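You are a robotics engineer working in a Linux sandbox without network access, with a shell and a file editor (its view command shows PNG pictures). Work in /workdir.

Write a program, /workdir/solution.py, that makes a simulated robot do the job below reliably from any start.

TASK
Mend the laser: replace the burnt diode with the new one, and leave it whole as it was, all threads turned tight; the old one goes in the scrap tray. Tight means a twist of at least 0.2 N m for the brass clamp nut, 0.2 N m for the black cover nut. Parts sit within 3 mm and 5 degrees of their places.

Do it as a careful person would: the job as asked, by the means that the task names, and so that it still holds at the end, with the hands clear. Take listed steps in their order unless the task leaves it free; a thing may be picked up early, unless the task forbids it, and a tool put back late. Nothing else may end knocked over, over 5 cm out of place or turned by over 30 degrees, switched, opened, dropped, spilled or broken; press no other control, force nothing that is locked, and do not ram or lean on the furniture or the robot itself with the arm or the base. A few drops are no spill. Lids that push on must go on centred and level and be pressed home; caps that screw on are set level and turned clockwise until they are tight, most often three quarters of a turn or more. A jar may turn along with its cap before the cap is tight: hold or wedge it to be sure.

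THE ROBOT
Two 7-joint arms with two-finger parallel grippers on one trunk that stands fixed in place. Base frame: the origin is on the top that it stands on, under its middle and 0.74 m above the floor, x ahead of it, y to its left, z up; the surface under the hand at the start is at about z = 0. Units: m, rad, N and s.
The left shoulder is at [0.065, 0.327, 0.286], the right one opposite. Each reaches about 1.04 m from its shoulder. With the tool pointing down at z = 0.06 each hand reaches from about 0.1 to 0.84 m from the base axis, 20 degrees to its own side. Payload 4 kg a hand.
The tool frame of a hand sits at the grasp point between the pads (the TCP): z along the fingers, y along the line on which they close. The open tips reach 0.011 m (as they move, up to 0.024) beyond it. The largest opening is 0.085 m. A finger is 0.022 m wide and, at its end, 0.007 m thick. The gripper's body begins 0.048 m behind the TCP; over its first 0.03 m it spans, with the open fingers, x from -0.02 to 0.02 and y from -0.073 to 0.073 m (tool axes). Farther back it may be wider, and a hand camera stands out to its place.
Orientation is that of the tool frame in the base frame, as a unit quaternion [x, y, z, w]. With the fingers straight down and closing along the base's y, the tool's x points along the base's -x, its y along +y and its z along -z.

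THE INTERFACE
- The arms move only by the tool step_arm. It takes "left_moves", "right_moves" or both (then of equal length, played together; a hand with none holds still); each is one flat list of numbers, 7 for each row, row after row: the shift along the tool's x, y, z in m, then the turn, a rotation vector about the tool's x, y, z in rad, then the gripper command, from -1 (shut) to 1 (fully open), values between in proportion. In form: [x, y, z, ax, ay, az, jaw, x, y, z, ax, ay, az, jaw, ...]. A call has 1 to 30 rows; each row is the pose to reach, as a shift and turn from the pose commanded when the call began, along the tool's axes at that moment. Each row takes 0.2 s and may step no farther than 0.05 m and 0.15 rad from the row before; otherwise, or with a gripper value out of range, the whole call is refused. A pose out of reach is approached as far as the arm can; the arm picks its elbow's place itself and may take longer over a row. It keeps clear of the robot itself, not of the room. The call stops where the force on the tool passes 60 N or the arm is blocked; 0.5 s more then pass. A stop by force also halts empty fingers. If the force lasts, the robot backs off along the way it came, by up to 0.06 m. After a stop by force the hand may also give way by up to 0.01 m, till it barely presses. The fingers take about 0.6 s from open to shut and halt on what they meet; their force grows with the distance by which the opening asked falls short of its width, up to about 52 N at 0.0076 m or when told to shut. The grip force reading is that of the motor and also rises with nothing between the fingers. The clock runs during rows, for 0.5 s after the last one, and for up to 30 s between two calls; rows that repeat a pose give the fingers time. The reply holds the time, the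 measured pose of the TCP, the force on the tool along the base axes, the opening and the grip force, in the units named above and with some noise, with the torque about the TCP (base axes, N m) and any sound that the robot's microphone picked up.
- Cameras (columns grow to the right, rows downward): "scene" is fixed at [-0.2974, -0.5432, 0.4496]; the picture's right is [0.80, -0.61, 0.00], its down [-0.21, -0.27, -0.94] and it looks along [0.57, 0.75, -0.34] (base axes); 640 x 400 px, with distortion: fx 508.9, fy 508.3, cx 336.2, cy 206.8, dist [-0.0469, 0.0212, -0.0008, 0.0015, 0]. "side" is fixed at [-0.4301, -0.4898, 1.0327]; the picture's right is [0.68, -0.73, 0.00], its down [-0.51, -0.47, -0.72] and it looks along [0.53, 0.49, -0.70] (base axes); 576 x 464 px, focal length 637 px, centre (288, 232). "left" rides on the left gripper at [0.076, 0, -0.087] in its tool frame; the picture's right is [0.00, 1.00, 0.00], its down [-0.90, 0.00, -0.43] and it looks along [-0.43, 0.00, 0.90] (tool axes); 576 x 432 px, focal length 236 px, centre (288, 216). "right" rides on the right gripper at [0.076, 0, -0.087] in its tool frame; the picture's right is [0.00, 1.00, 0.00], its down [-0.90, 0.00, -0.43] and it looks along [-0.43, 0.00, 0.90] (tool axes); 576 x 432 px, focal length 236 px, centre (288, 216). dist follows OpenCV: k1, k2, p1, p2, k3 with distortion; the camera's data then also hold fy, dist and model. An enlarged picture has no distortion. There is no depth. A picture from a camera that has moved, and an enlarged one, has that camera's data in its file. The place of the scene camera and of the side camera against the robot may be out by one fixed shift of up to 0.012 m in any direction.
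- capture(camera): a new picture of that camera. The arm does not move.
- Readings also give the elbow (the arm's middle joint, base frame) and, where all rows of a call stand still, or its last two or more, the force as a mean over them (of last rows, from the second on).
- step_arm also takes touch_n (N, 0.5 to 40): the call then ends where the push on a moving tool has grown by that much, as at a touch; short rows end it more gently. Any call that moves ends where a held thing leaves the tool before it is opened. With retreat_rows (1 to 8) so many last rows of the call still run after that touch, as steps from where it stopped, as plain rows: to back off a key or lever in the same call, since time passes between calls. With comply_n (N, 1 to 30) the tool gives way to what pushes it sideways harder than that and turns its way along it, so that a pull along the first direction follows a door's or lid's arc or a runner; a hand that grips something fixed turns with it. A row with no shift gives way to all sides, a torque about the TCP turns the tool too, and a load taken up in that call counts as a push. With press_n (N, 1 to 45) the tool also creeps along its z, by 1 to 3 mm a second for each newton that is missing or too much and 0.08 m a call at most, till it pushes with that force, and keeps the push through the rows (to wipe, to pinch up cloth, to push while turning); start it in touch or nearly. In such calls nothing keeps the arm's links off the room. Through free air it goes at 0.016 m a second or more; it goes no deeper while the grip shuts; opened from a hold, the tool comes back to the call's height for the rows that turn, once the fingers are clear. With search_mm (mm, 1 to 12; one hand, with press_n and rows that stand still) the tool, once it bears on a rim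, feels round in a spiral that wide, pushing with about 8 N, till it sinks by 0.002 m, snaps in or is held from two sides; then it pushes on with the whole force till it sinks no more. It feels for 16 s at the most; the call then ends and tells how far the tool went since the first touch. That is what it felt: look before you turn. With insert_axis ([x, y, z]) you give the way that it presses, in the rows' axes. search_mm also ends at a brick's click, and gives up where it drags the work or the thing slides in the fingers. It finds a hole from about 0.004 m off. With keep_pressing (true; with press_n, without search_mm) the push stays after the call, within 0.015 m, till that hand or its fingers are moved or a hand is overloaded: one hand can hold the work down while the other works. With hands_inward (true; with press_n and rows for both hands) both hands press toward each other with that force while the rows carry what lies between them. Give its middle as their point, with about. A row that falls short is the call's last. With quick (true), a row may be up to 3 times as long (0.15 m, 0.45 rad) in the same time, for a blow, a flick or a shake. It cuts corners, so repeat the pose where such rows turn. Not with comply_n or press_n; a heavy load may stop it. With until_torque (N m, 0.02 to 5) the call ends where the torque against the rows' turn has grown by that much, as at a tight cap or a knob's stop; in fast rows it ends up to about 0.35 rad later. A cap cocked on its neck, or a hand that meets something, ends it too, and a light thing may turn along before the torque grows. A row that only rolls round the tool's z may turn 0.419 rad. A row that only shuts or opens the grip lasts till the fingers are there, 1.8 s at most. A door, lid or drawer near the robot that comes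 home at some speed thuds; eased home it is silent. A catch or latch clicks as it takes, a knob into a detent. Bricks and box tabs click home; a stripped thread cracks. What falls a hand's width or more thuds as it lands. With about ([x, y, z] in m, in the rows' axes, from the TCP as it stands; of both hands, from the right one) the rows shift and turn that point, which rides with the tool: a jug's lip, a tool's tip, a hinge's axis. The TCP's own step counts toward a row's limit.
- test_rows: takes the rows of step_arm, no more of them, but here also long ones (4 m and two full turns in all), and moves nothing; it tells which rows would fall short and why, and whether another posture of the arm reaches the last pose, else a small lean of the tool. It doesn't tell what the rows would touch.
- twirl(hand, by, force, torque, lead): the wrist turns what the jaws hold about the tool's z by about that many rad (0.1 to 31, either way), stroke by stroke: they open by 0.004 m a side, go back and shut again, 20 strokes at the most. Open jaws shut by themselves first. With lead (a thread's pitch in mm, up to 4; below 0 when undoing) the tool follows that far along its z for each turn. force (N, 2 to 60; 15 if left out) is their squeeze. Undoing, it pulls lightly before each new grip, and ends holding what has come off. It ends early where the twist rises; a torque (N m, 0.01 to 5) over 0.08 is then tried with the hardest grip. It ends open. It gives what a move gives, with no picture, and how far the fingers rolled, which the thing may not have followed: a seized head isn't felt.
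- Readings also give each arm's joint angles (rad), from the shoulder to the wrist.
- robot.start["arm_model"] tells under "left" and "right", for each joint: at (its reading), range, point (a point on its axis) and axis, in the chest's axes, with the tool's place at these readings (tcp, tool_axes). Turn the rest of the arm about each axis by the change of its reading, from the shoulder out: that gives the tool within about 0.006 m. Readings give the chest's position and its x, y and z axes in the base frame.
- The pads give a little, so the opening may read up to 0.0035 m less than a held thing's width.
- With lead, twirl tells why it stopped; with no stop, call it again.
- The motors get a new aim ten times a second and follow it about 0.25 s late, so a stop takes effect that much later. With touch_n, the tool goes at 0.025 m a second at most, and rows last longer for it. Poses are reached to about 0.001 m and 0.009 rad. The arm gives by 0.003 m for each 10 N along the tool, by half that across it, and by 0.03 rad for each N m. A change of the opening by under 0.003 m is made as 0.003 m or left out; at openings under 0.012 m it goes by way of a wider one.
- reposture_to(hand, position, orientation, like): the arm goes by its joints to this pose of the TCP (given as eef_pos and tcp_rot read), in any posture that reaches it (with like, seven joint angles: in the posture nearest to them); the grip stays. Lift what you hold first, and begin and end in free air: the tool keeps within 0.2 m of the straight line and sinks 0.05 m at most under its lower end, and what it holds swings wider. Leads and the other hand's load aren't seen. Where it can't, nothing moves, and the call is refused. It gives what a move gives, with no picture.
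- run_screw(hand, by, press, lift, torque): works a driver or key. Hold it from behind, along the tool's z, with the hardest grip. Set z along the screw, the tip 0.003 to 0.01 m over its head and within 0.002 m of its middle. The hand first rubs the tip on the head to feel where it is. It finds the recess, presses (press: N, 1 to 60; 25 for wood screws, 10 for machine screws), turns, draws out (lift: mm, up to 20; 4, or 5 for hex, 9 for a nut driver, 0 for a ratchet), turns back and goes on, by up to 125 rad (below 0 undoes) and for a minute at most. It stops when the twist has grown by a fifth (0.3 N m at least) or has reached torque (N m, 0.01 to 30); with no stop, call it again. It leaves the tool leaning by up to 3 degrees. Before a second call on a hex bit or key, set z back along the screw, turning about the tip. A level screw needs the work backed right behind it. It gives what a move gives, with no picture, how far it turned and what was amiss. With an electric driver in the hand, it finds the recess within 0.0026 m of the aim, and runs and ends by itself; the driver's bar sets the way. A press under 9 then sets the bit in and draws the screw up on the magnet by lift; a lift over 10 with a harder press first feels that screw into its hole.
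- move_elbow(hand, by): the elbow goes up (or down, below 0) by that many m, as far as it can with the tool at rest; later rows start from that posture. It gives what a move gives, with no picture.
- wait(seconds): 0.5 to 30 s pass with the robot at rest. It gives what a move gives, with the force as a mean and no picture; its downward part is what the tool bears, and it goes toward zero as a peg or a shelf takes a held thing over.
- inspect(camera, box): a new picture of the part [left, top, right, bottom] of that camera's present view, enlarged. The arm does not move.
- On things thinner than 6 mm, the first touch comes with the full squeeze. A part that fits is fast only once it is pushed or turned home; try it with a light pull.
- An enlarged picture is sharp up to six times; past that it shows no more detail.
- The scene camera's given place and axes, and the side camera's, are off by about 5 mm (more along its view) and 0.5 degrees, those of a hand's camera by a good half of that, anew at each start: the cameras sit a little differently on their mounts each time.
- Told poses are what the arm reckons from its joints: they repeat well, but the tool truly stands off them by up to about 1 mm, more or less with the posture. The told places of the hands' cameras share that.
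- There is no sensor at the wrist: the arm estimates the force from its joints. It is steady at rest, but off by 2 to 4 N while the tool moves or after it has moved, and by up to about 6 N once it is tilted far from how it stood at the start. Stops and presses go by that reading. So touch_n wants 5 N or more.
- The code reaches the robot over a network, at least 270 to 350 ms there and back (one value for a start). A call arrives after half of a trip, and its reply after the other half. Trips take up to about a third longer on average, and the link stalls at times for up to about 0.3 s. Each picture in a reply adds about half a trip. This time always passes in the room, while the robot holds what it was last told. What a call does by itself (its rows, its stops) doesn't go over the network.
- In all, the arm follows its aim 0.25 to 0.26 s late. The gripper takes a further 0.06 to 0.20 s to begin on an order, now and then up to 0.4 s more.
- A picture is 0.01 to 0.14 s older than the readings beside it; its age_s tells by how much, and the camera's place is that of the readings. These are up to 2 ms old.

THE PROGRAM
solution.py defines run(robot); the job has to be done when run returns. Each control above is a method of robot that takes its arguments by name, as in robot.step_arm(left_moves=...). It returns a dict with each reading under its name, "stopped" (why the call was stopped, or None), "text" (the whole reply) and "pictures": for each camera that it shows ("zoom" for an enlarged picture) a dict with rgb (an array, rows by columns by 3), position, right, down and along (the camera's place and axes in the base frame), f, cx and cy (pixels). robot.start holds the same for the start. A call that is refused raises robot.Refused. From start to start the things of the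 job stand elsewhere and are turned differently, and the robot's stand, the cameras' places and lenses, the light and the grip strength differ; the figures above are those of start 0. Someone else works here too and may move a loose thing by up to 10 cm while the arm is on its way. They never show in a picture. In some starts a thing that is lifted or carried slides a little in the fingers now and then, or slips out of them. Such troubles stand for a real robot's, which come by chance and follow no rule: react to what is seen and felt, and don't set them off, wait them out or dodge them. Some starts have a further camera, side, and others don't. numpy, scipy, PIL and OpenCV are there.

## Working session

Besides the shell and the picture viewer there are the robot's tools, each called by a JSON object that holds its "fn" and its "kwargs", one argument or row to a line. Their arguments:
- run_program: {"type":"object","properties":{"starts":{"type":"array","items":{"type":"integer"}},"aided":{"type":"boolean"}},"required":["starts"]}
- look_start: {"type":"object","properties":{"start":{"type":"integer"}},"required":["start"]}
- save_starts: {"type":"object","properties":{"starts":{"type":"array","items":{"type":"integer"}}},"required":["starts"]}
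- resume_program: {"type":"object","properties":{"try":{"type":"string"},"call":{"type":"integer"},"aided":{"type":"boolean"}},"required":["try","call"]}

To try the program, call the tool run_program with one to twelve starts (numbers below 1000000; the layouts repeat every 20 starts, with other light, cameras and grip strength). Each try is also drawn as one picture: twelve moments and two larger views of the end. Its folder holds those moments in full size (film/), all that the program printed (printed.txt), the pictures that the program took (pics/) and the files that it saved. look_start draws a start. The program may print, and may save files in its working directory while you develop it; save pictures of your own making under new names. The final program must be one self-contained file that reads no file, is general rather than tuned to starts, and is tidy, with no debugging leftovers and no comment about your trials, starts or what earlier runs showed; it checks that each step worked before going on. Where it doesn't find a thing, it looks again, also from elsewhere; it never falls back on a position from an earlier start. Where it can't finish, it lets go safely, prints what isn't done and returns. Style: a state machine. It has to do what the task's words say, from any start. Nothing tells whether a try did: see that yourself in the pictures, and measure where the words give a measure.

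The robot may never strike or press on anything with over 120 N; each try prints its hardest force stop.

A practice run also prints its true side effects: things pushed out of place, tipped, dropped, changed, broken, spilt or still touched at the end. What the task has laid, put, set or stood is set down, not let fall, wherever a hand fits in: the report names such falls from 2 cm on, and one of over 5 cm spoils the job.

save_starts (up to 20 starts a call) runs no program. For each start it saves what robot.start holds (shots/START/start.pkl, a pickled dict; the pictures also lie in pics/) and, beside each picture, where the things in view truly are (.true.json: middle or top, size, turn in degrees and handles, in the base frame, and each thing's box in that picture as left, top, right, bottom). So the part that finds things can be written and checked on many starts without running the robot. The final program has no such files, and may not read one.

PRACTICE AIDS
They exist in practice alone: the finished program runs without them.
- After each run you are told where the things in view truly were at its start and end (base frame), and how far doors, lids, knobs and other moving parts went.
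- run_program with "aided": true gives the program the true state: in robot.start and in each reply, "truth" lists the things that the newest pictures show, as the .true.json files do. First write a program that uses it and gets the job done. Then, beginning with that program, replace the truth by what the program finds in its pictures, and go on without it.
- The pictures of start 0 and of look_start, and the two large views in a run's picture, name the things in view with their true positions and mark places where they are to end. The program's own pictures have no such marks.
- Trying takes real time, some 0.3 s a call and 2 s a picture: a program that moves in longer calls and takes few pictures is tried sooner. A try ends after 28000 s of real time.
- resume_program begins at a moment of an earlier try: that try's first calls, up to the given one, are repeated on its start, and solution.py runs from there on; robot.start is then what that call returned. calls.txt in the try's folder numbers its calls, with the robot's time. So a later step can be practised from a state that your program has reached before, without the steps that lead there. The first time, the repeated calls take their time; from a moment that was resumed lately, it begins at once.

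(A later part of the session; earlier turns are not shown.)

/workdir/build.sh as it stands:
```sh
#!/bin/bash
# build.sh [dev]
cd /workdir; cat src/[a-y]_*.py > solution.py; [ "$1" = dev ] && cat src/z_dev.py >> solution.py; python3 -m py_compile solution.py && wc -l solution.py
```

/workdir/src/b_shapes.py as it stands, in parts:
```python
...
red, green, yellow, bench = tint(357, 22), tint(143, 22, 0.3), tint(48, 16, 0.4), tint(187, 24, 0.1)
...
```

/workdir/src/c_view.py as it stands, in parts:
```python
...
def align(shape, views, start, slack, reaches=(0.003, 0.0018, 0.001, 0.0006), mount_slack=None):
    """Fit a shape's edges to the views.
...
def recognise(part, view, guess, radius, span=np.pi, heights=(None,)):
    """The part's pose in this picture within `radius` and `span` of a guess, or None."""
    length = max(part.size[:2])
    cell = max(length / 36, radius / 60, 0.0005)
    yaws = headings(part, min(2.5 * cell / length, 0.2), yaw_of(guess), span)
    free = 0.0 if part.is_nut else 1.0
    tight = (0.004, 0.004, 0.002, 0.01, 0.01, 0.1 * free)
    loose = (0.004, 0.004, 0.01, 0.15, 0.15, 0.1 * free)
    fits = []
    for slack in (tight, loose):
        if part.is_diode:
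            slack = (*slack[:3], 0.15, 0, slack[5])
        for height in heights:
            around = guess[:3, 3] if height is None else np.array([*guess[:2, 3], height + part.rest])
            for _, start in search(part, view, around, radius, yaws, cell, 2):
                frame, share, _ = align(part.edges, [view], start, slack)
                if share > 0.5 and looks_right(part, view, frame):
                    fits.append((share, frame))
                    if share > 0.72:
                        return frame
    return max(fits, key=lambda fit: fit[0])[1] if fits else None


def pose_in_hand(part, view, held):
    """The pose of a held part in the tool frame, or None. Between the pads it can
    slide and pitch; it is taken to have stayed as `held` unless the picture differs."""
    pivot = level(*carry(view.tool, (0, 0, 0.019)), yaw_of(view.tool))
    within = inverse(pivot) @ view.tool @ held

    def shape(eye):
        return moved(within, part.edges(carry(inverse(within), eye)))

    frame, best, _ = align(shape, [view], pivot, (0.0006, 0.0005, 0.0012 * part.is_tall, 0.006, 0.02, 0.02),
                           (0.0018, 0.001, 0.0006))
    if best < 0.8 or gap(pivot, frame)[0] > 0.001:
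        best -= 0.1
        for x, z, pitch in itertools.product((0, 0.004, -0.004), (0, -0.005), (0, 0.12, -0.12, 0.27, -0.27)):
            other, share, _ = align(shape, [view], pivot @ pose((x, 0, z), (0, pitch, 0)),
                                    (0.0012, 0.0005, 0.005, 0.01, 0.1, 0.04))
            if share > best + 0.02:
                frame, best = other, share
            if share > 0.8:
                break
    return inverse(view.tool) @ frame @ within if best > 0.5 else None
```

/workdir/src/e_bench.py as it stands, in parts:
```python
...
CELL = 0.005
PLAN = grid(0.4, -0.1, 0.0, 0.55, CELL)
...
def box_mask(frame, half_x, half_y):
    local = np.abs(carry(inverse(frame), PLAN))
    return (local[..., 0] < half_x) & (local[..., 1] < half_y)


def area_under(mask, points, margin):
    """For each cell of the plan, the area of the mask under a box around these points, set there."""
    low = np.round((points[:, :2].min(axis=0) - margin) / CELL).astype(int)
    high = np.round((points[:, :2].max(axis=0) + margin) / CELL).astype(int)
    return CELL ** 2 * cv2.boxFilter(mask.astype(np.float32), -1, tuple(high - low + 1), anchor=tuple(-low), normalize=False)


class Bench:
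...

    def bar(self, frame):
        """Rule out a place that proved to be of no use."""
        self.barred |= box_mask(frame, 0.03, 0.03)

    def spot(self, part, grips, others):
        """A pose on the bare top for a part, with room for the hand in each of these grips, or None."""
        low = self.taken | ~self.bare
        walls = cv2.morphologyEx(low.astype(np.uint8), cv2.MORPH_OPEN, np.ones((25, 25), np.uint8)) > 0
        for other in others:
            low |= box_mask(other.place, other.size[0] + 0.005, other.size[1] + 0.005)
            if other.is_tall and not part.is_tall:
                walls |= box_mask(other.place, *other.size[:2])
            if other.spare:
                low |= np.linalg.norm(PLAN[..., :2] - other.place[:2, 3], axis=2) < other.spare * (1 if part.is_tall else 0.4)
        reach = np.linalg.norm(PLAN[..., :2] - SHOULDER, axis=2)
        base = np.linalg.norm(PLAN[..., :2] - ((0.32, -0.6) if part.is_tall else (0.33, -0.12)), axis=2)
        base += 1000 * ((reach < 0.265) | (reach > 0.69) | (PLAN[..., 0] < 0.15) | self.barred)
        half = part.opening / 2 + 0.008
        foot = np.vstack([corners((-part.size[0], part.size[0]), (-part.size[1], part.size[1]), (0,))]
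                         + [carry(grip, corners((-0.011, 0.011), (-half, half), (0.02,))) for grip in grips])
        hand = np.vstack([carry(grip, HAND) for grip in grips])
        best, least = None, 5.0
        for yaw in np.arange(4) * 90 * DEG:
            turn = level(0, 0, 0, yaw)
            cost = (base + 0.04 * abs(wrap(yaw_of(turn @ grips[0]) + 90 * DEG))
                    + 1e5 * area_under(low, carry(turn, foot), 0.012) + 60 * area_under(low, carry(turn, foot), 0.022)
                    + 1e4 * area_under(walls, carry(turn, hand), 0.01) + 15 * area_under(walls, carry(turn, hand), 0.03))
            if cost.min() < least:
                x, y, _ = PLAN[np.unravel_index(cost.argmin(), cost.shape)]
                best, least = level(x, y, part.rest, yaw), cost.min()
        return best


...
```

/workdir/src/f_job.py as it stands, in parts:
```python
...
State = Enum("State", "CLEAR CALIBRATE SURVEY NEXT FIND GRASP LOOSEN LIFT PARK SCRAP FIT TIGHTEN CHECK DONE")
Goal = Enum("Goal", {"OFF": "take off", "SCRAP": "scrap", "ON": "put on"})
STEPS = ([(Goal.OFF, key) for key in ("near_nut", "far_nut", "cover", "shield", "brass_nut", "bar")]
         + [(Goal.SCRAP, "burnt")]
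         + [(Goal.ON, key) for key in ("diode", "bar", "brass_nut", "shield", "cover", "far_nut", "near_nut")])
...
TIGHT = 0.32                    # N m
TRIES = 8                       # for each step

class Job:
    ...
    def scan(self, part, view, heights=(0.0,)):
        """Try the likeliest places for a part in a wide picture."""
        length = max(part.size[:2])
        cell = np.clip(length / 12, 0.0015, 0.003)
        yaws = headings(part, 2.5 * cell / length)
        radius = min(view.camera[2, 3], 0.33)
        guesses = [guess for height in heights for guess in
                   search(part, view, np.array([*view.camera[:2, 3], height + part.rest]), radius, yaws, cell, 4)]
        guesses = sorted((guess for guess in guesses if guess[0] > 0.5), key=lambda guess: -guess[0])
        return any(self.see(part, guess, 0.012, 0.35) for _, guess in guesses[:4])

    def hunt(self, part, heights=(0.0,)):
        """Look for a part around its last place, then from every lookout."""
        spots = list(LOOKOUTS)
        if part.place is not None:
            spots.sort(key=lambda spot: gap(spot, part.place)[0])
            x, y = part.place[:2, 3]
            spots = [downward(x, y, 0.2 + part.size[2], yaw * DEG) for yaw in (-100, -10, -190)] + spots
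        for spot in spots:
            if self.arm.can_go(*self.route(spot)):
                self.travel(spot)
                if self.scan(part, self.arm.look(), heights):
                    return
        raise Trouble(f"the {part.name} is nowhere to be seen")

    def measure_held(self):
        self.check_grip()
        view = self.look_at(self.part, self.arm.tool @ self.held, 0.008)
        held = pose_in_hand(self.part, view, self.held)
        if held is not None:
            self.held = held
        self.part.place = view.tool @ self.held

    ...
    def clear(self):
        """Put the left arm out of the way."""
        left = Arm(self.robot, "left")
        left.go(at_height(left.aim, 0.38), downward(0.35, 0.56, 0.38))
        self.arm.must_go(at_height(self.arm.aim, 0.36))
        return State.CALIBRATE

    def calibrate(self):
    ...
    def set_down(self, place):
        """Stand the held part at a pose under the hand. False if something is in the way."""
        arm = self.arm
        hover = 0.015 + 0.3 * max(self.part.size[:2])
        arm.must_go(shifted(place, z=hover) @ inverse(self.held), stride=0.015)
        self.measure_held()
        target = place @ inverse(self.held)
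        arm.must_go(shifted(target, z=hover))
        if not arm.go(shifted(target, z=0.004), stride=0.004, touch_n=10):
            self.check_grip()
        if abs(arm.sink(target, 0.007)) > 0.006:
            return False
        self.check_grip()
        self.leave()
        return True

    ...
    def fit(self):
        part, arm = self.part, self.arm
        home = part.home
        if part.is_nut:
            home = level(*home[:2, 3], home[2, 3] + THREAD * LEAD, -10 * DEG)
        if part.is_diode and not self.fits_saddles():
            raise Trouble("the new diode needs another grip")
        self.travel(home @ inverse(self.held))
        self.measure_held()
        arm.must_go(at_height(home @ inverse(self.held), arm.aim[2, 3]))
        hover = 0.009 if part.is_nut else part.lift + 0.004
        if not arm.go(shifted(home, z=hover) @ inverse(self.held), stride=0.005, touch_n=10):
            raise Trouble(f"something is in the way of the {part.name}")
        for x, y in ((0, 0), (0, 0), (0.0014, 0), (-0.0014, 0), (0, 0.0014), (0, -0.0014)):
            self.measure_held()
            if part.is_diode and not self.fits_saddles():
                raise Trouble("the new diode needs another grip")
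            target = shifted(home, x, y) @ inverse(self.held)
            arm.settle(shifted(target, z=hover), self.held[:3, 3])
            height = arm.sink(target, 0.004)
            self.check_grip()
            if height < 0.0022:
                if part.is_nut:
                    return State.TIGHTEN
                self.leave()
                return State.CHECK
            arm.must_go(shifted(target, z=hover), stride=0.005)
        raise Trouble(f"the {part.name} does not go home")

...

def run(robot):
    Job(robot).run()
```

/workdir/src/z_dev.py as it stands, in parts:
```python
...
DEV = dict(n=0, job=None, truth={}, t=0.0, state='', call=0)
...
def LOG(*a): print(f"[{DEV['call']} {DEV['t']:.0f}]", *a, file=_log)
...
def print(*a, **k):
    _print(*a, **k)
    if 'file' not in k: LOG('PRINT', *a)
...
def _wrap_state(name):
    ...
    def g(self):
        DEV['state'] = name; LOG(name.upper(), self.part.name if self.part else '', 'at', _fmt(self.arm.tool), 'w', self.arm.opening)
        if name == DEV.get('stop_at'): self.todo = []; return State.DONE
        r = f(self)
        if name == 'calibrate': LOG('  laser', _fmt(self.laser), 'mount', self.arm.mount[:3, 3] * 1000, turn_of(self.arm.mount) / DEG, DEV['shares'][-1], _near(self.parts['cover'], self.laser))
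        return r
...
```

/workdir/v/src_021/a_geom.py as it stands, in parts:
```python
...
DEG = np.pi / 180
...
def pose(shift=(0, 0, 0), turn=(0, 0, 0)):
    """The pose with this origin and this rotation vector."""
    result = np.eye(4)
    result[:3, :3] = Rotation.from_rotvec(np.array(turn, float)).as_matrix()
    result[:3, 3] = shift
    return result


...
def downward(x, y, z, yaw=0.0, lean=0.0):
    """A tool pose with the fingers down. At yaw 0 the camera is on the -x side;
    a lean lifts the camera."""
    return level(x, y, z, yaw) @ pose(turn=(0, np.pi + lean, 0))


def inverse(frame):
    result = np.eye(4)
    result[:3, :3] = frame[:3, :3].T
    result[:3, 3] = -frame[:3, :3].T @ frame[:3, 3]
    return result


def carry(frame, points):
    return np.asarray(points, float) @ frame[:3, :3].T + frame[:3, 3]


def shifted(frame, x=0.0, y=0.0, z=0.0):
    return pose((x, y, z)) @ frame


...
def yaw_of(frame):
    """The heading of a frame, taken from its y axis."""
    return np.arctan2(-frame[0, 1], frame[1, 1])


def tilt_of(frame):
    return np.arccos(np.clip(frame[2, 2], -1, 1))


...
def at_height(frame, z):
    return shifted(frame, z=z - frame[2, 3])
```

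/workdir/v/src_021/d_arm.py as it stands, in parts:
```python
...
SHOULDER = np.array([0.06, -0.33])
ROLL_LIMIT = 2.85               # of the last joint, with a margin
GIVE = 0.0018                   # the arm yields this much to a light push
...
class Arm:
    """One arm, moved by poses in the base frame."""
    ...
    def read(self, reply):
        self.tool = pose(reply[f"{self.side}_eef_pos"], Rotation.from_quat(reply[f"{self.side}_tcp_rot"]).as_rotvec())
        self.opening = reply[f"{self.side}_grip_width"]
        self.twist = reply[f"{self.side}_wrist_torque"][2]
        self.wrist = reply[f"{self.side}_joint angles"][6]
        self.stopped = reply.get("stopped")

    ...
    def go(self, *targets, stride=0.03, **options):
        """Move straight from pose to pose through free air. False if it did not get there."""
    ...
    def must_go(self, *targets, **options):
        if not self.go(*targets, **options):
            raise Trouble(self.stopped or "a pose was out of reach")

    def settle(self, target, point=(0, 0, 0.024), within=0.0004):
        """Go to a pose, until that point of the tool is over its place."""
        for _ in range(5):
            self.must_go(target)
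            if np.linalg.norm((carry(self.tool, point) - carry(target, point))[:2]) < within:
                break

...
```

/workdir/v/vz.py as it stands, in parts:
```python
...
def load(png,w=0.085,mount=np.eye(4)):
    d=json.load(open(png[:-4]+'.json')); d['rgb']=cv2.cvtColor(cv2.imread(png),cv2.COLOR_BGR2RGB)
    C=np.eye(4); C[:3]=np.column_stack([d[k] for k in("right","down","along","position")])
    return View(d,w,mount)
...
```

View /workdir/runs/024_start3/film.png

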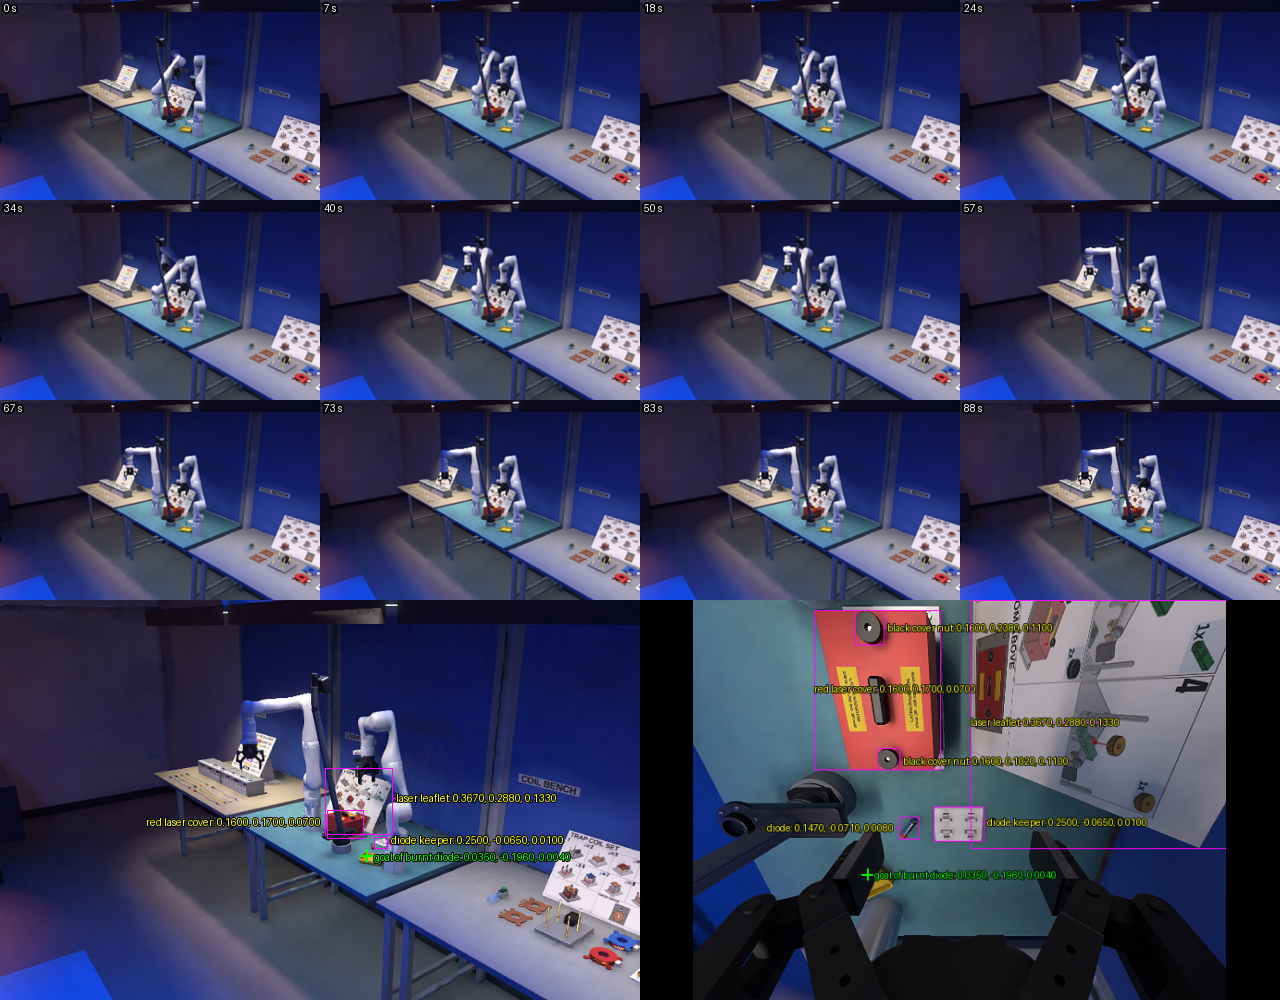

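```bash
cd /workdir && cat > v/ed.py <<'E'
def sub(f, a, b, n=1):
    f='/workdir/src/'+f
    s=open(f).read(); assert s.count(a)>=1, (f,a); assert n==0 or s.count(a)==n, (f,a,s.count(a)); open(f,'w').write(s.replace(a,b))
def between(f, a, b, new):
    f='/workdir/src/'+f
    s=open(f).read(); i=s.index(a); j=s.index(b,i); open(f,'w').write(s[:i]+new+s[j:])
E
python3 - <<'E'
exec(open('/workdir/v/vz.py').read())
d=pickle.load(open('shots/19/start.pkl','rb')); m=d['arm_model']['left']
def fk(q):
    T=np.eye(4)
    for qi,a,p,ax in zip(q,m['at'],m['point'],m['axis']):
        T=T@pose(p)@pose(turn=np.array(ax)/np.linalg.norm(ax)*(qi-a))@pose(-np.array(p))
    E=np.eye(4); E[:3,:3]=np.array(m['tool_axes']).T; E[:3,3]=m['tcp']; return shifted(T@E,z=0.2857)
for q in ([-2.0,0.15,0,1.5,0,1.49,0],[-2.0,0.2,0,1.4,0,1.54,0],[-2.0,0.2,0,1.4,0,1.54,-2]):
    T=fk(q); print(T[:3,3],yaw_of(T)/DEG,tilt_of(T)/DEG)
E
python3 - <<'E'
exec(open('/workdir/v/ed.py').read())
between('f_job.py','''        left = Arm(self.robot, "left")''','''        self.arm.must_go(at_height(self.arm.aim, 0.36))''','''        left = Arm(self.robot, "left")
        left.go(at_height(left.aim, 0.4), downward(0.26, 0.62, 0.4))
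        for spot, heading in ((downward(0.26, 0.62, 0.4), 1.0), (downward(-0.11, 0.7, 0.38, 60 * DEG), 2.0)):
            left.reposture(spot, [-heading, 0.2, 0.0, 1.4, 0.0, 1.54, 1.0])
''')
sub('d_arm.py','''    def settle(self''','''    def reposture(self, target, like):
        """Go to a pose with joint angles like these, or else as the arm stands."""
        try:
            self.read(self.robot.reposture_to(hand=self.side, position=target[:3, 3].tolist(), like=like,
                                              orientation=Rotation.from_matrix(target[:3, :3]).as_quat().tolist()))
            self.aim = self.tool
        except self.robot.Refused:
            self.go(target)

    def settle(self''')
sub('e_bench.py','''        reach = np.linalg.norm(PLAN[..., :2] - SHOULDER, axis=2)
''','')
sub('e_bench.py','''        base += 1000 * ((reach < 0.265) | (reach > 0.69) | (PLAN[..., 0] < 0.15) | self.barred)
''','''        base += 1000 * ((PLAN[..., 0] < 0.15) | self.barred)
''')
sub('e_bench.py','''            if cost.min() < least:''','''            for grip in grips:
                reach = np.linalg.norm(PLAN[..., :2] + carry(turn @ grip, WRIST)[:2] - SHOULDER, axis=2)
                cost += 1000 * ((reach < 0.265) | (reach > 0.69))
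            if cost.min() < least:''')
sub('d_arm.py','ROLL_LIMIT = ','WRIST = (0, 0, -0.31)          # in the tool frame\nROLL_LIMIT = ')
between('c_view.py','''    frame, best, _ = align(shape, [view], pivot, (0.0006''','''    return inverse(view.tool) @ frame @ within''','''    frame, best = None, 0.0
    for loose, (x, pitch, z) in itertools.product((False, True), itertools.product(
            (0, 0.004, -0.004), (0, 0.12, -0.12, 0.27, -0.27), (0, -0.005, 0.005))):
        if best < 0.8 and (loose or x == pitch == 0):
            slack = (0.001, 0.0005, 0.005, 0.01, 0.1, 0.04) if loose else (0.0001 + 0.0005 * part.is_tall, 0.0005, 0.004, 0.006, 0.02, 0.02)
            other, share, _ = align(shape, [view], pivot @ pose((x, 0, z), (0, pitch, 0)), slack)
            if share > best + 0.02:
                frame, best = other, share
''')
sub('c_view.py',"if share > 0.5 and looks_right","if share > 0.66 and looks_right")
sub('c_view.py',"                    if share > 0.72:","                    if share > 0.76:")
sub('z_dev.py',"        r = f(self)\n","""        os.makedirs('states', exist_ok=True); snap = dict(vars(self)); snap.pop('robot'); a = snap.pop('arm'); snap['part'] = [k for k, p in self.parts.items() if p is self.part]
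        snap['parts'] = {k: (p.home, p.place) for k, p in self.parts.items()}; snap['view'] = None; snap['bench'] = vars(self.bench); snap['goal'] = self.goal and self.goal.name; snap['todo'] = len(self.todo)
        pickle.dump((name, snap, a.aim, a.jaw, a.mount), open(f"states/{DEV['call']:04d}{name}.pkl", 'wb'))
        r = f(self)
""")
sub('z_dev.py',"def run(robot):","""def restore(j, path):
    name, snap, j.arm.aim, j.arm.jaw, j.arm.mount = pickle.load(open(path, 'rb'))
    for k, (h, p) in snap.pop('parts').items(): j.parts[k].home, j.parts[k].place = h, p
    vars(j.bench).update(snap.pop('bench')); snap['part'] = j.parts[snap['part'][0]] if snap['part'] else None
    snap['goal'] = snap['goal'] and Goal[snap['goal']]; snap['todo'] = STEPS[len(STEPS) - snap['todo']:]; vars(j).update(snap)
    Job.clear = lambda self: State[name.upper()]
def run(robot):""")
sub('z_dev.py',"        if name == 'calibrate':","        if name == 'clear': LOG('  left', DEV['o']['left_joint angles'], DEV['o']['left_elbow'], DEV['o']['left_eef_pos'])\n        if name == 'calibrate':")
E
python3 v/t7.py 023_start0 13 64 68 72 76 80 85 89 98 99 101 105 110 115 120 125;  NOM=1 python3 v/t7.py 023_start0 98 99 100 101; NOM=1 python3 v/t7.py 021_start0 33 38 46 50 51 92 100
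```

```text
[-0.0955  0.6731  0.3675] -65.4073321158379 179.9408088677269
[-0.1045  0.6927  0.3795] -65.40761346944598 179.94081865516736
[-0.1044  0.6927  0.3795] 49.18397812649069 179.94081865515506
13 black cover nut (-0.1,-0.2,3.2|y-0.0 p-0.0 r0.6) [0.91] 1
64 black cover nut (-0.3,0.4,-0.2|y0.0 p-0.1 r0.6) [0.85] 1
68 red cover (-0.2,-0.6,-4.7|y-0.1 p0.0 r-0.3) [1.0] 1
72 heat shield (-0.1,-0.4,0.0|y-0.2 p0.1 r-0.2) [0.97] 1
76 brass clamp nut (-0.1,0.2,0.2|y0.0 p0.0 r1.0) [0.96] 1
80 clamp bar (-0.3,-0.1,2.7|y-0.1 p1.1 r0.0) [0.94] 1
85 burnt diode (-0.1,0.1,-0.6|y0.3 p-0.4 r0.6) [0.92] 1
89 new diode (-0.1,0.0,-0.1|y0.4 p0.2 r0.3) [0.96] 1
98 clamp bar (-0.2,-0.1,1.4|y0.1 p0.1 r0.2) [0.97] 1
99 clamp bar (0.7,-0.1,0.5|y0.1 p-1.0 r0.2) [0.98] 1
101 clamp bar (1.0,-0.1,0.3|y0.1 p-1.2 r0.2) [0.84] 1
105 brass clamp nut (-0.1,0.1,0.3|y0.0 p-0.1 r0.2) [0.97] 1
110 heat shield (0.3,0.5,-6.6|y0.0 p-0.0 r0.0) [0.99] 1
115 red cover (0.2,0.1,0.2|y0.0 p-0.2 r0.0) [1.0] 1
120 black cover nut (-0.1,0.1,2.7|y-0.0 p-0.0 r0.5) [0.91] 1
125 black cover nut (-0.1,0.5,-0.7|y0.0 p0.0 r0.4) [0.83] 1
98 clamp bar (-0.0,-0.1,1.2|y0.1 p-0.0 r0.0) [0.97] 1
99 clamp bar (-0.1,-0.1,1.2|y0.1 p0.1 r0.0) [0.98] 1
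100 clamp bar (-0.1,-0.1,1.3|y0.1 p0.1 r-0.0) [1.0] 1
101 clamp bar (-0.1,-0.1,1.3|y0.1 p0.1 r-0.0) [0.99] 1
33 clamp bar (-0.0,-0.2,1.7|y0.0 p0.6 r-0.0) [0.96] 1
38 burnt diode (-0.1,-0.9,-0.3|y-0.4 p0.0 r-0.2) [0.69, 0.69, 0.69, 0.9] 4
46 new diode (-0.2,0.0,2.9|y0.2 p0.0 r-0.7) [0.99] 1
50 clamp bar (0.2,-0.2,-1.4|y-0.1 p-1.8 r0.0) [0.82] 1
51 clamp bar (-0.0,-0.2,-1.3|y-0.1 p-0.4 r0.0) [0.94] 1
92 clamp bar (0.1,-0.2,-0.9|y0.1 p-1.0 r0.0) [0.99] 1
100 clamp bar (-1.6,-0.2,0.2|y-0.1 p7.5 r-0.0) [0.56, 0.63, 0.57, 0.94] 4
```

```bash
cd /workdir && python3 - <<'E'
exec(open('/workdir/v/ed.py').read())
sub('e_bench.py','''    def bar(self, frame):''','''    def open_top(self):
        """The cells where a loose thing can lie: not on the leaflet, and not off the bench."""
        return cv2.morphologyEx(self.bare.astype(np.uint8), cv2.MORPH_CLOSE, np.ones((33, 33), np.uint8)) > 0

    def bar(self, frame):''')
sub('e_bench.py','''def area_under(''','''def value_at(layer, points):
    cells = np.clip(np.round((points[..., :2] - PLAN[0, 0, :2]) / CELL).astype(int), 0, len(PLAN) - 1)
    return layer[cells[..., 1], cells[..., 0]]


def area_under(''')
sub('f_job.py','''        guesses = sorted((guess for guess in guesses if guess[0] > 0.5), key=lambda guess: -guess[0])
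''','''        if self.laser is not None:
            allowed = self.bench.open_top() | box_mask(self.laser, 0.085, 0.12)
            guesses = [guess for guess in guesses if value_at(allowed, guess[1][:3, 3])]
        guesses = sorted((guess for guess in guesses if guess[0] > 0.5), key=lambda guess: -guess[0])
''')
sub('f_job.py',"downward(x, y, 0.2 + part.size[2], yaw * DEG)","downward(x, y, 0.22 + part.size[2], yaw * DEG)")
between('f_job.py',"        for x, y in ((0, 0), (0, 0), (0.0014","            self.measure_held()\n            if part.is_diode",'''        offsets = [(0, 0), (0.0014, 0), (-0.0014, 0), (0, 0.0014), (0, -0.0014), (0, 0)]
        while offsets:
            x, y = offsets.pop(0)
''')
sub('f_job.py','''            arm.must_go(shifted(target, z=hover), stride=0.005)
''','''            pushed = (arm.tool - shifted(target, -x, -y))[:2, 3]
            offsets.sort(key=lambda offset: -pushed @ offset)
            arm.must_go(shifted(target, z=hover), stride=0.005)
''')
sub('f_job.py',"pushed = (arm.tool - shifted(target, -x, -y))[:2, 3]","pushed = (arm.tool - target)[:2, 3]")
sub('f_job.py',"TRIES = 8  ","TRIES = 6  ")
E
./build.sh dev
```

```text
1383 solution.py
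```

{"fn": "run_program", "kwargs": {
  "starts": [1,2,3,5,6,7,9,10,11,12,13,14],
  "aided": true
}}

```text
start 1: the program ran to its end; ended at 1518 s after 821 calls; force stops 0; side effects: none; picture: runs/025_start1/film.png
truly, at the start (base frame, m): diode middle [0.348, 0.021, 0.008], turned -96.0 degrees; red laser cover middle [0.21, 0.17, 0.07], turned -90.0 degrees; black cover nut middle [0.21, 0.238, 0.11], turned -90.0 degrees; black cover nut middle [0.21, 0.102, 0.11], turned -90.0 degrees; scrap tray top [0.258, -0.2, 0.004], turned 54.0 degrees; diode keeper middle [0.3, -0.065, 0.01], turned -90.0 degrees; laser leaflet middle [0.474, 0.296, 0.133], turned -93.0 degrees; scrap tray middle [0.258, -0.2, 0.013], turned -126.0 degrees
truly, at the end (base frame, m): diode middle [0.228, 0.186, 0.042], turned -90.0 degrees; red laser cover middle [0.21, 0.169, 0.07], turned -90.0 degrees; black cover nut middle [0.21, 0.238, 0.11], turned -87.0 degrees; black cover nut middle [0.21, 0.102, 0.11], turned -84.0 degrees; burnt diode middle [0.262, -0.194, 0.012], turned 33.0 degrees; scrap tray top [0.258, -0.2, 0.004], turned 54.0 degrees; diode keeper middle [0.3, -0.065, 0.01], turned -90.0 degrees; laser leaflet middle [0.474, 0.296, 0.133], turned -93.0 degrees; scrap tray middle [0.258, -0.2, 0.013], turned -126.0 degrees
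the laser is mended
time 1517.3 calls 821 pics 76 cpu 37

start 2: the program ran to its end; ended at 1812 s after 1115 calls; force stops 0; side effects: none; picture: runs/025_start2/film.png
truly, at the start (base frame, m): diode middle [0.347, 0.018, 0.008], turned 178.0 degrees; red laser cover middle [0.21, 0.22, 0.07], turned -90.0 degrees; black cover nut middle [0.21, 0.288, 0.11], turned -90.0 degrees; black cover nut middle [0.21, 0.152, 0.11], turned -90.0 degrees; scrap tray top [0.149, 0.021, 0.004], turned 50.0 degrees; laser leaflet middle [0.495, 0.235, 0.133], turned -91.0 degrees; diode keeper middle [0.308, -0.042, 0.01], turned -78.0 degrees; scrap tray middle [0.149, 0.021, 0.013], turned -130.0 degrees
truly, at the end (base frame, m): diode middle [0.228, 0.237, 0.042], turned -90.0 degrees; red laser cover middle [0.21, 0.221, 0.07], turned -90.0 degrees; black cover nut middle [0.21, 0.288, 0.11], turned -85.0 degrees; black cover nut middle [0.315, -0.16, 0.008], turned -45.0 degrees; burnt diode middle [0.153, 0.029, 0.012], turned 76.0 degrees; scrap tray top [0.149, 0.021, 0.004], turned 50.0 degrees; laser leaflet middle [0.495, 0.235, 0.133], turned -91.0 degrees; scrap tray middle [0.149, 0.021, 0.013], turned -130.0 degrees; diode keeper middle [0.308, -0.042, 0.01], turned -78.0 degrees
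fit: the new diode needs another grip
tighten: a pose was out of reach
grasp: the brass clamp nut is out of reach
grasp: the brass clamp nut is out of reach
tighten: a pose was out of reach
grasp: the black cover nut is out of reach
grasp: the black cover nut is out of reach
grasp: the black cover nut is out of reach
grasp: the black cover nut is out of reach
grasp: the black cover nut is out of reach
not done: put on the black cover nut
not done: put on the black cover nut
time 1811.6 calls 1115 pics 84 cpu 31

start 3: the program ran to its end; ended at 1696 s after 989 calls; force stops 0; side effects: none; picture: runs/025_start3/film.png
truly, at the start (base frame, m): diode middle [0.147, -0.071, 0.008], turned 54.0 degrees; red laser cover middle [0.16, 0.17, 0.07], turned -90.0 degrees; black cover nut middle [0.16, 0.238, 0.11], turned -90.0 degrees; black cover nut middle [0.16, 0.102, 0.11], turned -90.0 degrees; scrap tray top [0.035, -0.196, 0.004], turned 121.0 degrees; laser leaflet middle [0.367, 0.288, 0.133], turned -90.0 degrees; diode keeper middle [0.25, -0.065, 0.01], turned -90.0 degrees
truly, at the end (base frame, m): diode middle [0.177, 0.186, 0.042], turned -90.0 degrees; red laser cover middle [0.159, 0.17, 0.07], turned -90.0 degrees; black cover nut middle [0.16, 0.238, 0.11], turned 14.0 degrees; black cover nut middle [0.16, 0.102, 0.11], turned -84.0 degrees; burnt diode middle [0.031, -0.188, 0.012], turned 101.0 degrees; scrap tray top [0.035, -0.196, 0.004], turned 121.0 degrees; laser leaflet middle [0.367, 0.288, 0.133], turned -90.0 degrees; diode keeper middle [0.25, -0.065, 0.01], turned -90.0 degrees; scrap tray middle [0.035, -0.196, 0.013], turned -59.0 degrees
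the laser is mended
time 1695.4 calls 989 pics 74 cpu 28

start 5: the program ran to its end; ended at 810 s after 474 calls; force stops 0; side effects: none; picture: runs/025_start5/film.png
truly, at the start (base frame, m): diode middle [0.229, -0.14, 0.008], turned 33.0 degrees; red laser cover middle [0.26, 0.12, 0.07], turned -90.0 degrees; black cover nut middle [0.26, 0.188, 0.11], turned -90.0 degrees; black cover nut middle [0.26, 0.052, 0.11], turned -90.0 degrees; scrap tray top [0.11, -0.183, 0.004], turned 126.0 degrees; laser leaflet middle [0.486, 0.154, 0.133], turned -88.0 degrees; diode keeper middle [0.35, -0.115, 0.01], turned -90.0 degrees
truly, at the end (base frame, m): diode middle [0.278, 0.136, 0.042], turned -90.0 degrees; green clamp bar middle [0.234, -0.218, 0.005], turned 137.0 degrees; copper heat shield middle [0.46, -0.395, 0.042], turned -90.0 degrees; red laser cover middle [0.325, -0.385, 0.056], turned -90.0 degrees; brass clamp nut middle [0.47, -0.256, 0.008], turned -45.0 degrees; black cover nut middle [0.25, -0.07, 0.008], turned 135.0 degrees; black cover nut middle [0.395, -0.256, 0.008], turned -46.0 degrees; burnt diode middle [0.116, -0.178, 0.012], turned 71.0 degrees; scrap tray top [0.11, -0.183, 0.004], turned 126.0 degrees; scrap tray middle [0.11, -0.183, 0.013], turned -54.0 degrees; diode keeper middle [0.35, -0.115, 0.01], turned -90.0 degrees
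grasp: the clamp bar is no longer there
grasp: the clamp bar is out of reach
grasp: the clamp bar is out of reach
grasp: a pose was out of reach
grasp: the clamp bar is out of reach
grasp: the clamp bar is out of reach
not done: put on the clamp bar
not done: put on the brass clamp nut
not done: put on the heat shield
not done: put on the red cover
not done: put on the black cover nut
not done: put on the black cover nut
time 809.6 calls 474 pics 54 cpu 29

start 6: the program ran to its end; ended at 1637 s after 977 calls; force stops 0; side effects: none; picture: runs/025_start6/film.png
truly, at the start (base frame, m): diode middle [0.065, 0.146, 0.008], turned -81.0 degrees; red laser cover middle [0.16, 0.12, 0.07], turned -90.0 degrees; black cover nut middle [0.16, 0.188, 0.11], turned -90.0 degrees; black cover nut middle [0.16, 0.052, 0.11], turned -90.0 degrees; scrap tray top [0.085, -0.163, 0.004], turned 100.0 degrees; laser leaflet middle [0.435, 0.177, 0.133], turned -86.0 degrees; diode keeper middle [0.25, -0.115, 0.01], turned -90.0 degrees
truly, at the end (base frame, m): diode middle [0.177, 0.136, 0.042], turned -90.0 degrees; red laser cover middle [0.16, 0.12, 0.069], turned -90.0 degrees; black cover nut middle [0.16, 0.188, 0.11], turned -88.0 degrees; black cover nut middle [0.16, 0.052, 0.11], turned -100.0 degrees; burnt diode middle [0.086, -0.157, 0.012], turned 81.0 degrees; scrap tray top [0.085, -0.163, 0.004], turned 100.0 degrees; diode keeper middle [0.25, -0.115, 0.01], turned -90.0 degrees; laser leaflet middle [0.435, 0.177, 0.133], turned -86.0 degrees; scrap tray middle [0.085, -0.163, 0.013], turned -80.0 degrees
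check: the new diode does not sit right
check: the new diode does not sit right
check: the new diode does not sit right
fit: a pose was out of reach
the laser is mended
time 1637.3 calls 977 pics 92 cpu 33

start 7: the program ran to its end; ended at 1692 s after 1007 calls; force stops 0; side effects: none; picture: runs/025_start7/film.png
truly, at the start (base frame, m): diode middle [0.339, 0.15, 0.008], turned 71.0 degrees; red laser cover middle [0.21, 0.22, 0.07], turned -90.0 degrees; black cover nut middle [0.21, 0.152, 0.11], turned -90.0 degrees; scrap tray top [0.162, -0.032, 0.004], turned 71.0 degrees; laser leaflet middle [0.49, 0.122, 0.133], turned -94.0 degrees; diode keeper middle [0.3, -0.015, 0.01], turned -90.0 degrees; scrap tray middle [0.162, -0.032, 0.013], turned -109.0 degrees
truly, at the end (base frame, m): diode middle [0.228, 0.236, 0.042], turned -90.0 degrees; red laser cover middle [0.21, 0.22, 0.07], turned -90.0 degrees; black cover nut middle [0.21, 0.288, 0.11], turned -32.0 degrees; black cover nut middle [0.21, 0.152, 0.11], turned -84.0 degrees; burnt diode middle [0.164, -0.021, 0.012], turned 71.0 degrees; scrap tray top [0.162, -0.032, 0.004], turned 71.0 degrees; scrap tray middle [0.162, -0.032, 0.013], turned -109.0 degrees; laser leaflet middle [0.49, 0.122, 0.133], turned -94.0 degrees; diode keeper middle [0.3, -0.015, 0.01], turned -90.0 degrees
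check: the new diode does not sit right
lift: the brass clamp nut is not in the fingers
the laser is mended
time 1691.8 calls 1007 pics 88 cpu 42

start 9: the program ran to its end; ended at 1527 s after 871 calls; force stops 0; side effects: none; picture: runs/025_start9/film.png
truly, at the start (base frame, m): diode middle [0.438, 0.013, 0.008], turned 94.0 degrees; red laser cover middle [0.31, 0.17, 0.07], turned -90.0 degrees; black cover nut middle [0.31, 0.238, 0.11], turned -90.0 degrees; black cover nut middle [0.31, 0.102, 0.11], turned -90.0 degrees; scrap tray top [0.265, -0.145, 0.004], turned 94.0 degrees; diode keeper middle [0.4, -0.065, 0.01], turned -90.0 degrees; laser leaflet middle [0.582, 0.13, 0.133], turned -86.0 degrees; scrap tray middle [0.265, -0.145, 0.013], turned -86.0 degrees
truly, at the end (base frame, m): diode middle [0.327, 0.186, 0.042], turned -90.0 degrees; red laser cover middle [0.31, 0.17, 0.07], turned -90.0 degrees; black cover nut middle [0.31, 0.238, 0.11], turned -82.0 degrees; black cover nut middle [0.309, 0.068, 0.022], turned -54.0 degrees; burnt diode middle [0.272, -0.141, 0.012], turned 42.0 degrees; scrap tray top [0.265, -0.145, 0.004], turned 94.0 degrees; diode keeper middle [0.4, -0.065, 0.01], turned -90.0 degrees; laser leaflet middle [0.582, 0.13, 0.133], turned -86.0 degrees; scrap tray middle [0.265, -0.145, 0.013], turned -86.0 degrees
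fit: stopped in row 20 (right hand): the held thing left the tool; the commanded pose is now the measured one
grasp: the black cover nut is no longer there
grasp: the black cover nut is no longer there
grasp: the black cover nut is no longer there
grasp: the black cover nut is no longer there
grasp: the black cover nut is no longer there
not done: put on the black cover nut
time 1526.7 calls 871 pics 121 cpu 39

start 10: the program ran to its end; ended at 790 s after 443 calls; force stops 0; side effects: dl burnt was dropped, not set down; picture: runs/025_start10/film.png
truly, at the start (base frame, m): diode middle [0.378, -0.024, 0.008], turned -179.0 degrees; red laser cover middle [0.26, 0.12, 0.07], turned -90.0 degrees; black cover nut middle [0.26, 0.188, 0.11], turned -90.0 degrees; black cover nut middle [0.26, 0.052, 0.11], turned -90.0 degrees; scrap tray top [0.195, -0.09, 0.004], turned -26.0 degrees; diode keeper middle [0.35, -0.115, 0.01], turned -90.0 degrees; laser leaflet middle [0.536, 0.112, 0.133], turned -87.0 degrees; scrap tray middle [0.195, -0.09, 0.013], turned 154.0 degrees
truly, at the end (base frame, m): diode middle [0.378, -0.024, 0.008], turned -179.0 degrees; green clamp bar middle [0.331, -0.223, 0.005], turned -180.0 degrees; copper heat shield middle [0.455, -0.394, 0.042], turned -90.0 degrees; red laser cover middle [0.32, -0.385, 0.056], turned -90.0 degrees; brass clamp nut middle [0.465, -0.264, 0.008], turned -133.0 degrees; black cover nut middle [0.536, -0.26, 0.008], turned -45.0 degrees; black cover nut middle [0.395, -0.255, 0.008], turned -45.0 degrees; burnt diode middle [0.256, 0.128, 0.038], turned -147.0 degrees; scrap tray top [0.195, -0.09, 0.004], turned -26.0 degrees; laser leaflet middle [0.536, 0.112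, 0.133], turned -87.0 degrees; scrap tray middle [0.195, -0.09, 0.013], turned 154.0 degrees; diode keeper middle [0.35, -0.115, 0.01], turned -90.0 degrees
scrap: stopped in row 5 (right hand): the held thing left the tool; the commanded pose is now the measured one
grasp: the burnt diode is no longer there
grasp: the burnt diode is no longer there
grasp: the burnt diode is no longer there
grasp: the burnt diode is no longer there
grasp: the fingers met something beside the burnt diode
not done: scrap the burnt diode
not done: put on the new diode
not done: put on the clamp bar
not done: put on the brass clamp nut
not done: put on the heat shield
not done: put on the red cover
not done: put on the black cover nut
not done: put on the black cover nut
time 790.2 calls 443 pics 50 cpu 36

start 11: the program ran to its end; ended at 1496 s after 841 calls; force stops 0; side effects: none; picture: runs/025_start11/film.png
truly, at the start (base frame, m): diode middle [0.204, 0.136, 0.008], turned -9.0 degrees; red laser cover middle [0.31, 0.17, 0.07], turned -90.0 degrees; black cover nut middle [0.31, 0.238, 0.11], turned -90.0 degrees; black cover nut middle [0.31, 0.102, 0.11], turned -90.0 degrees; scrap tray top [0.212, -0.126, 0.004], turned 116.0 degrees; diode keeper middle [0.4, -0.065, 0.01], turned -90.0 degrees; scrap tray middle [0.212, -0.126, 0.013], turned -64.0 degrees; laser leaflet middle [0.545, 0.253, 0.133], turned -77.0 degrees
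truly, at the end (base frame, m): diode middle [0.328, 0.187, 0.042], turned -90.0 degrees; red laser cover middle [0.31, 0.17, 0.069], turned -90.0 degrees; black cover nut middle [0.31, 0.238, 0.11], turned -94.0 degrees; black cover nut middle [0.31, 0.102, 0.11], turned -89.0 degrees; burnt diode middle [0.215, -0.117, 0.012], turned 54.0 degrees; scrap tray top [0.212, -0.126, 0.004], turned 116.0 degrees; laser leaflet middle [0.545, 0.253, 0.133], turned -77.0 degrees; diode keeper middle [0.4, -0.065, 0.01], turned -90.0 degrees; scrap tray middle [0.212, -0.126, 0.013], turned -64.0 degrees
grasp: the brass clamp nut is no longer there
find: a pose was out of reach
the laser is mended
time 1496.3 calls 841 pics 85 cpu 39

start 12: the program ran to its end; ended at 1686 s after 1028 calls; force stops 0; side effects: none; picture: runs/025_start12/film.png
truly, at the start (base frame, m): diode middle [0.23, 0.03, 0.008], turned 50.0 degrees; red laser cover middle [0.31, 0.17, 0.07], turned -90.0 degrees; black cover nut middle [0.31, 0.238, 0.11], turned -90.0 degrees; black cover nut middle [0.31, 0.102, 0.11], turned -90.0 degrees; scrap tray top [0.254, -0.212, 0.004], turned 87.0 degrees; laser leaflet middle [0.558, 0.275, 0.133], turned -87.0 degrees; diode keeper middle [0.4, -0.065, 0.01], turned -90.0 degrees
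truly, at the end (base frame, m): diode middle [0.327, 0.187, 0.042], turned -90.0 degrees; red laser cover middle [0.31, 0.17, 0.069], turned -90.0 degrees; black cover nut middle [0.31, 0.238, 0.11], turned -87.0 degrees; black cover nut middle [0.31, 0.102, 0.11], turned -96.0 degrees; burnt diode middle [0.257, -0.202, 0.012], turned 31.0 degrees; scrap tray top [0.254, -0.212, 0.004], turned 87.0 degrees; diode keeper middle [0.4, -0.065, 0.01], turned -90.0 degrees; laser leaflet middle [0.558, 0.275, 0.133], turned -87.0 degrees; scrap tray middle [0.254, -0.212, 0.013], turned -93.0 degrees
park: stopped in row 22 (right hand): the held thing left the tool; the commanded pose is now the measured one
fit: the black cover nut does not go home
fit: the black cover nut does not go home
the laser is mended
time 1686.2 calls 1028 pics 98 cpu 40

start 13: the program ran to its end; ended at 1553 s after 838 calls; force stops 0; side effects: none; picture: runs/025_start13/film.png
truly, at the start (base frame, m): diode middle [0.279, -0.047, 0.012], turned 140.0 degrees; red laser cover middle [0.21, 0.17, 0.07], turned -90.0 degrees; black cover nut middle [0.21, 0.238, 0.11], turned -90.0 degrees; black cover nut middle [0.21, 0.102, 0.11], turned -90.0 degrees; scrap tray top [0.225, -0.184, 0.004], turned 95.0 degrees; laser leaflet middle [0.458, 0.222, 0.133], turned -75.0 degrees; diode keeper middle [0.215, -0.027, 0.01], turned -109.0 degrees
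truly, at the end (base frame, m): diode middle [0.228, 0.186, 0.043], turned -90.0 degrees; red laser cover middle [0.21, 0.17, 0.07], turned -90.0 degrees; black cover nut middle [0.21, 0.238, 0.11], turned -95.0 degrees; black cover nut middle [0.21, 0.102, 0.11], turned -85.0 degrees; burnt diode middle [0.231, -0.18, 0.012], turned 41.0 degrees; scrap tray top [0.225, -0.184, 0.004], turned 95.0 degrees; diode keeper middle [0.215, -0.027, 0.01], turned -109.0 degrees; laser leaflet middle [0.458, 0.222, 0.133], turned -75.0 degrees; scrap tray middle [0.225, -0.184, 0.013], turned -85.0 degrees
grasp: the heat shield is no longer there
the laser is mended
time 1553.0 calls 838 pics 78 cpu 31

start 14: the program ran to its end; ended at 1377 s after 804 calls; force stops 0; side effects: none; picture: runs/025_start14/film.png
truly, at the start (base frame, m): diode middle [0.295, -0.025, 0.008], turned -23.0 degrees; red laser cover middle [0.26, 0.12, 0.07], turned -90.0 degrees; black cover nut middle [0.26, 0.188, 0.11], turned -90.0 degrees; black cover nut middle [0.26, 0.052, 0.11], turned -90.0 degrees; scrap tray top [0.116, -0.112, 0.004], turned 83.0 degrees; diode keeper middle [0.35, -0.115, 0.01], turned -90.0 degrees; laser leaflet middle [0.503, 0.192, 0.133], turned -97.0 degrees; scrap tray middle [0.116, -0.112, 0.013], turned -97.0 degrees
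truly, at the end (base frame, m): diode middle [0.277, 0.137, 0.042], turned -90.0 degrees; red laser cover middle [0.26, 0.121, 0.07], turned -90.0 degrees; black cover nut middle [0.26, 0.188, 0.11], turned -90.0 degrees; black cover nut middle [0.275, -0.01, 0.008], turned -53.0 degrees; burnt diode middle [0.119, -0.106, 0.012], turned 75.0 degrees; scrap tray top [0.116, -0.112, 0.004], turned 83.0 degrees; diode keeper middle [0.35, -0.115, 0.01], turned -90.0 degrees; scrap tray middle [0.116, -0.112, 0.013], turned -97.0 degrees; laser leaflet middle [0.503, 0.192, 0.133], turned -97.0 degrees
fit: stopped in row 15 (right hand): the held thing left the tool; the commanded pose is now the measured one
grasp: the black cover nut is no longer there
grasp: the black cover nut is no longer there
grasp: the black cover nut is no longer there
grasp: the black cover nut is no longer there
grasp: the black cover nut is no longer there
not done: put on the black cover nut
time 1376.8 calls 804 pics 84 cpu 29
```

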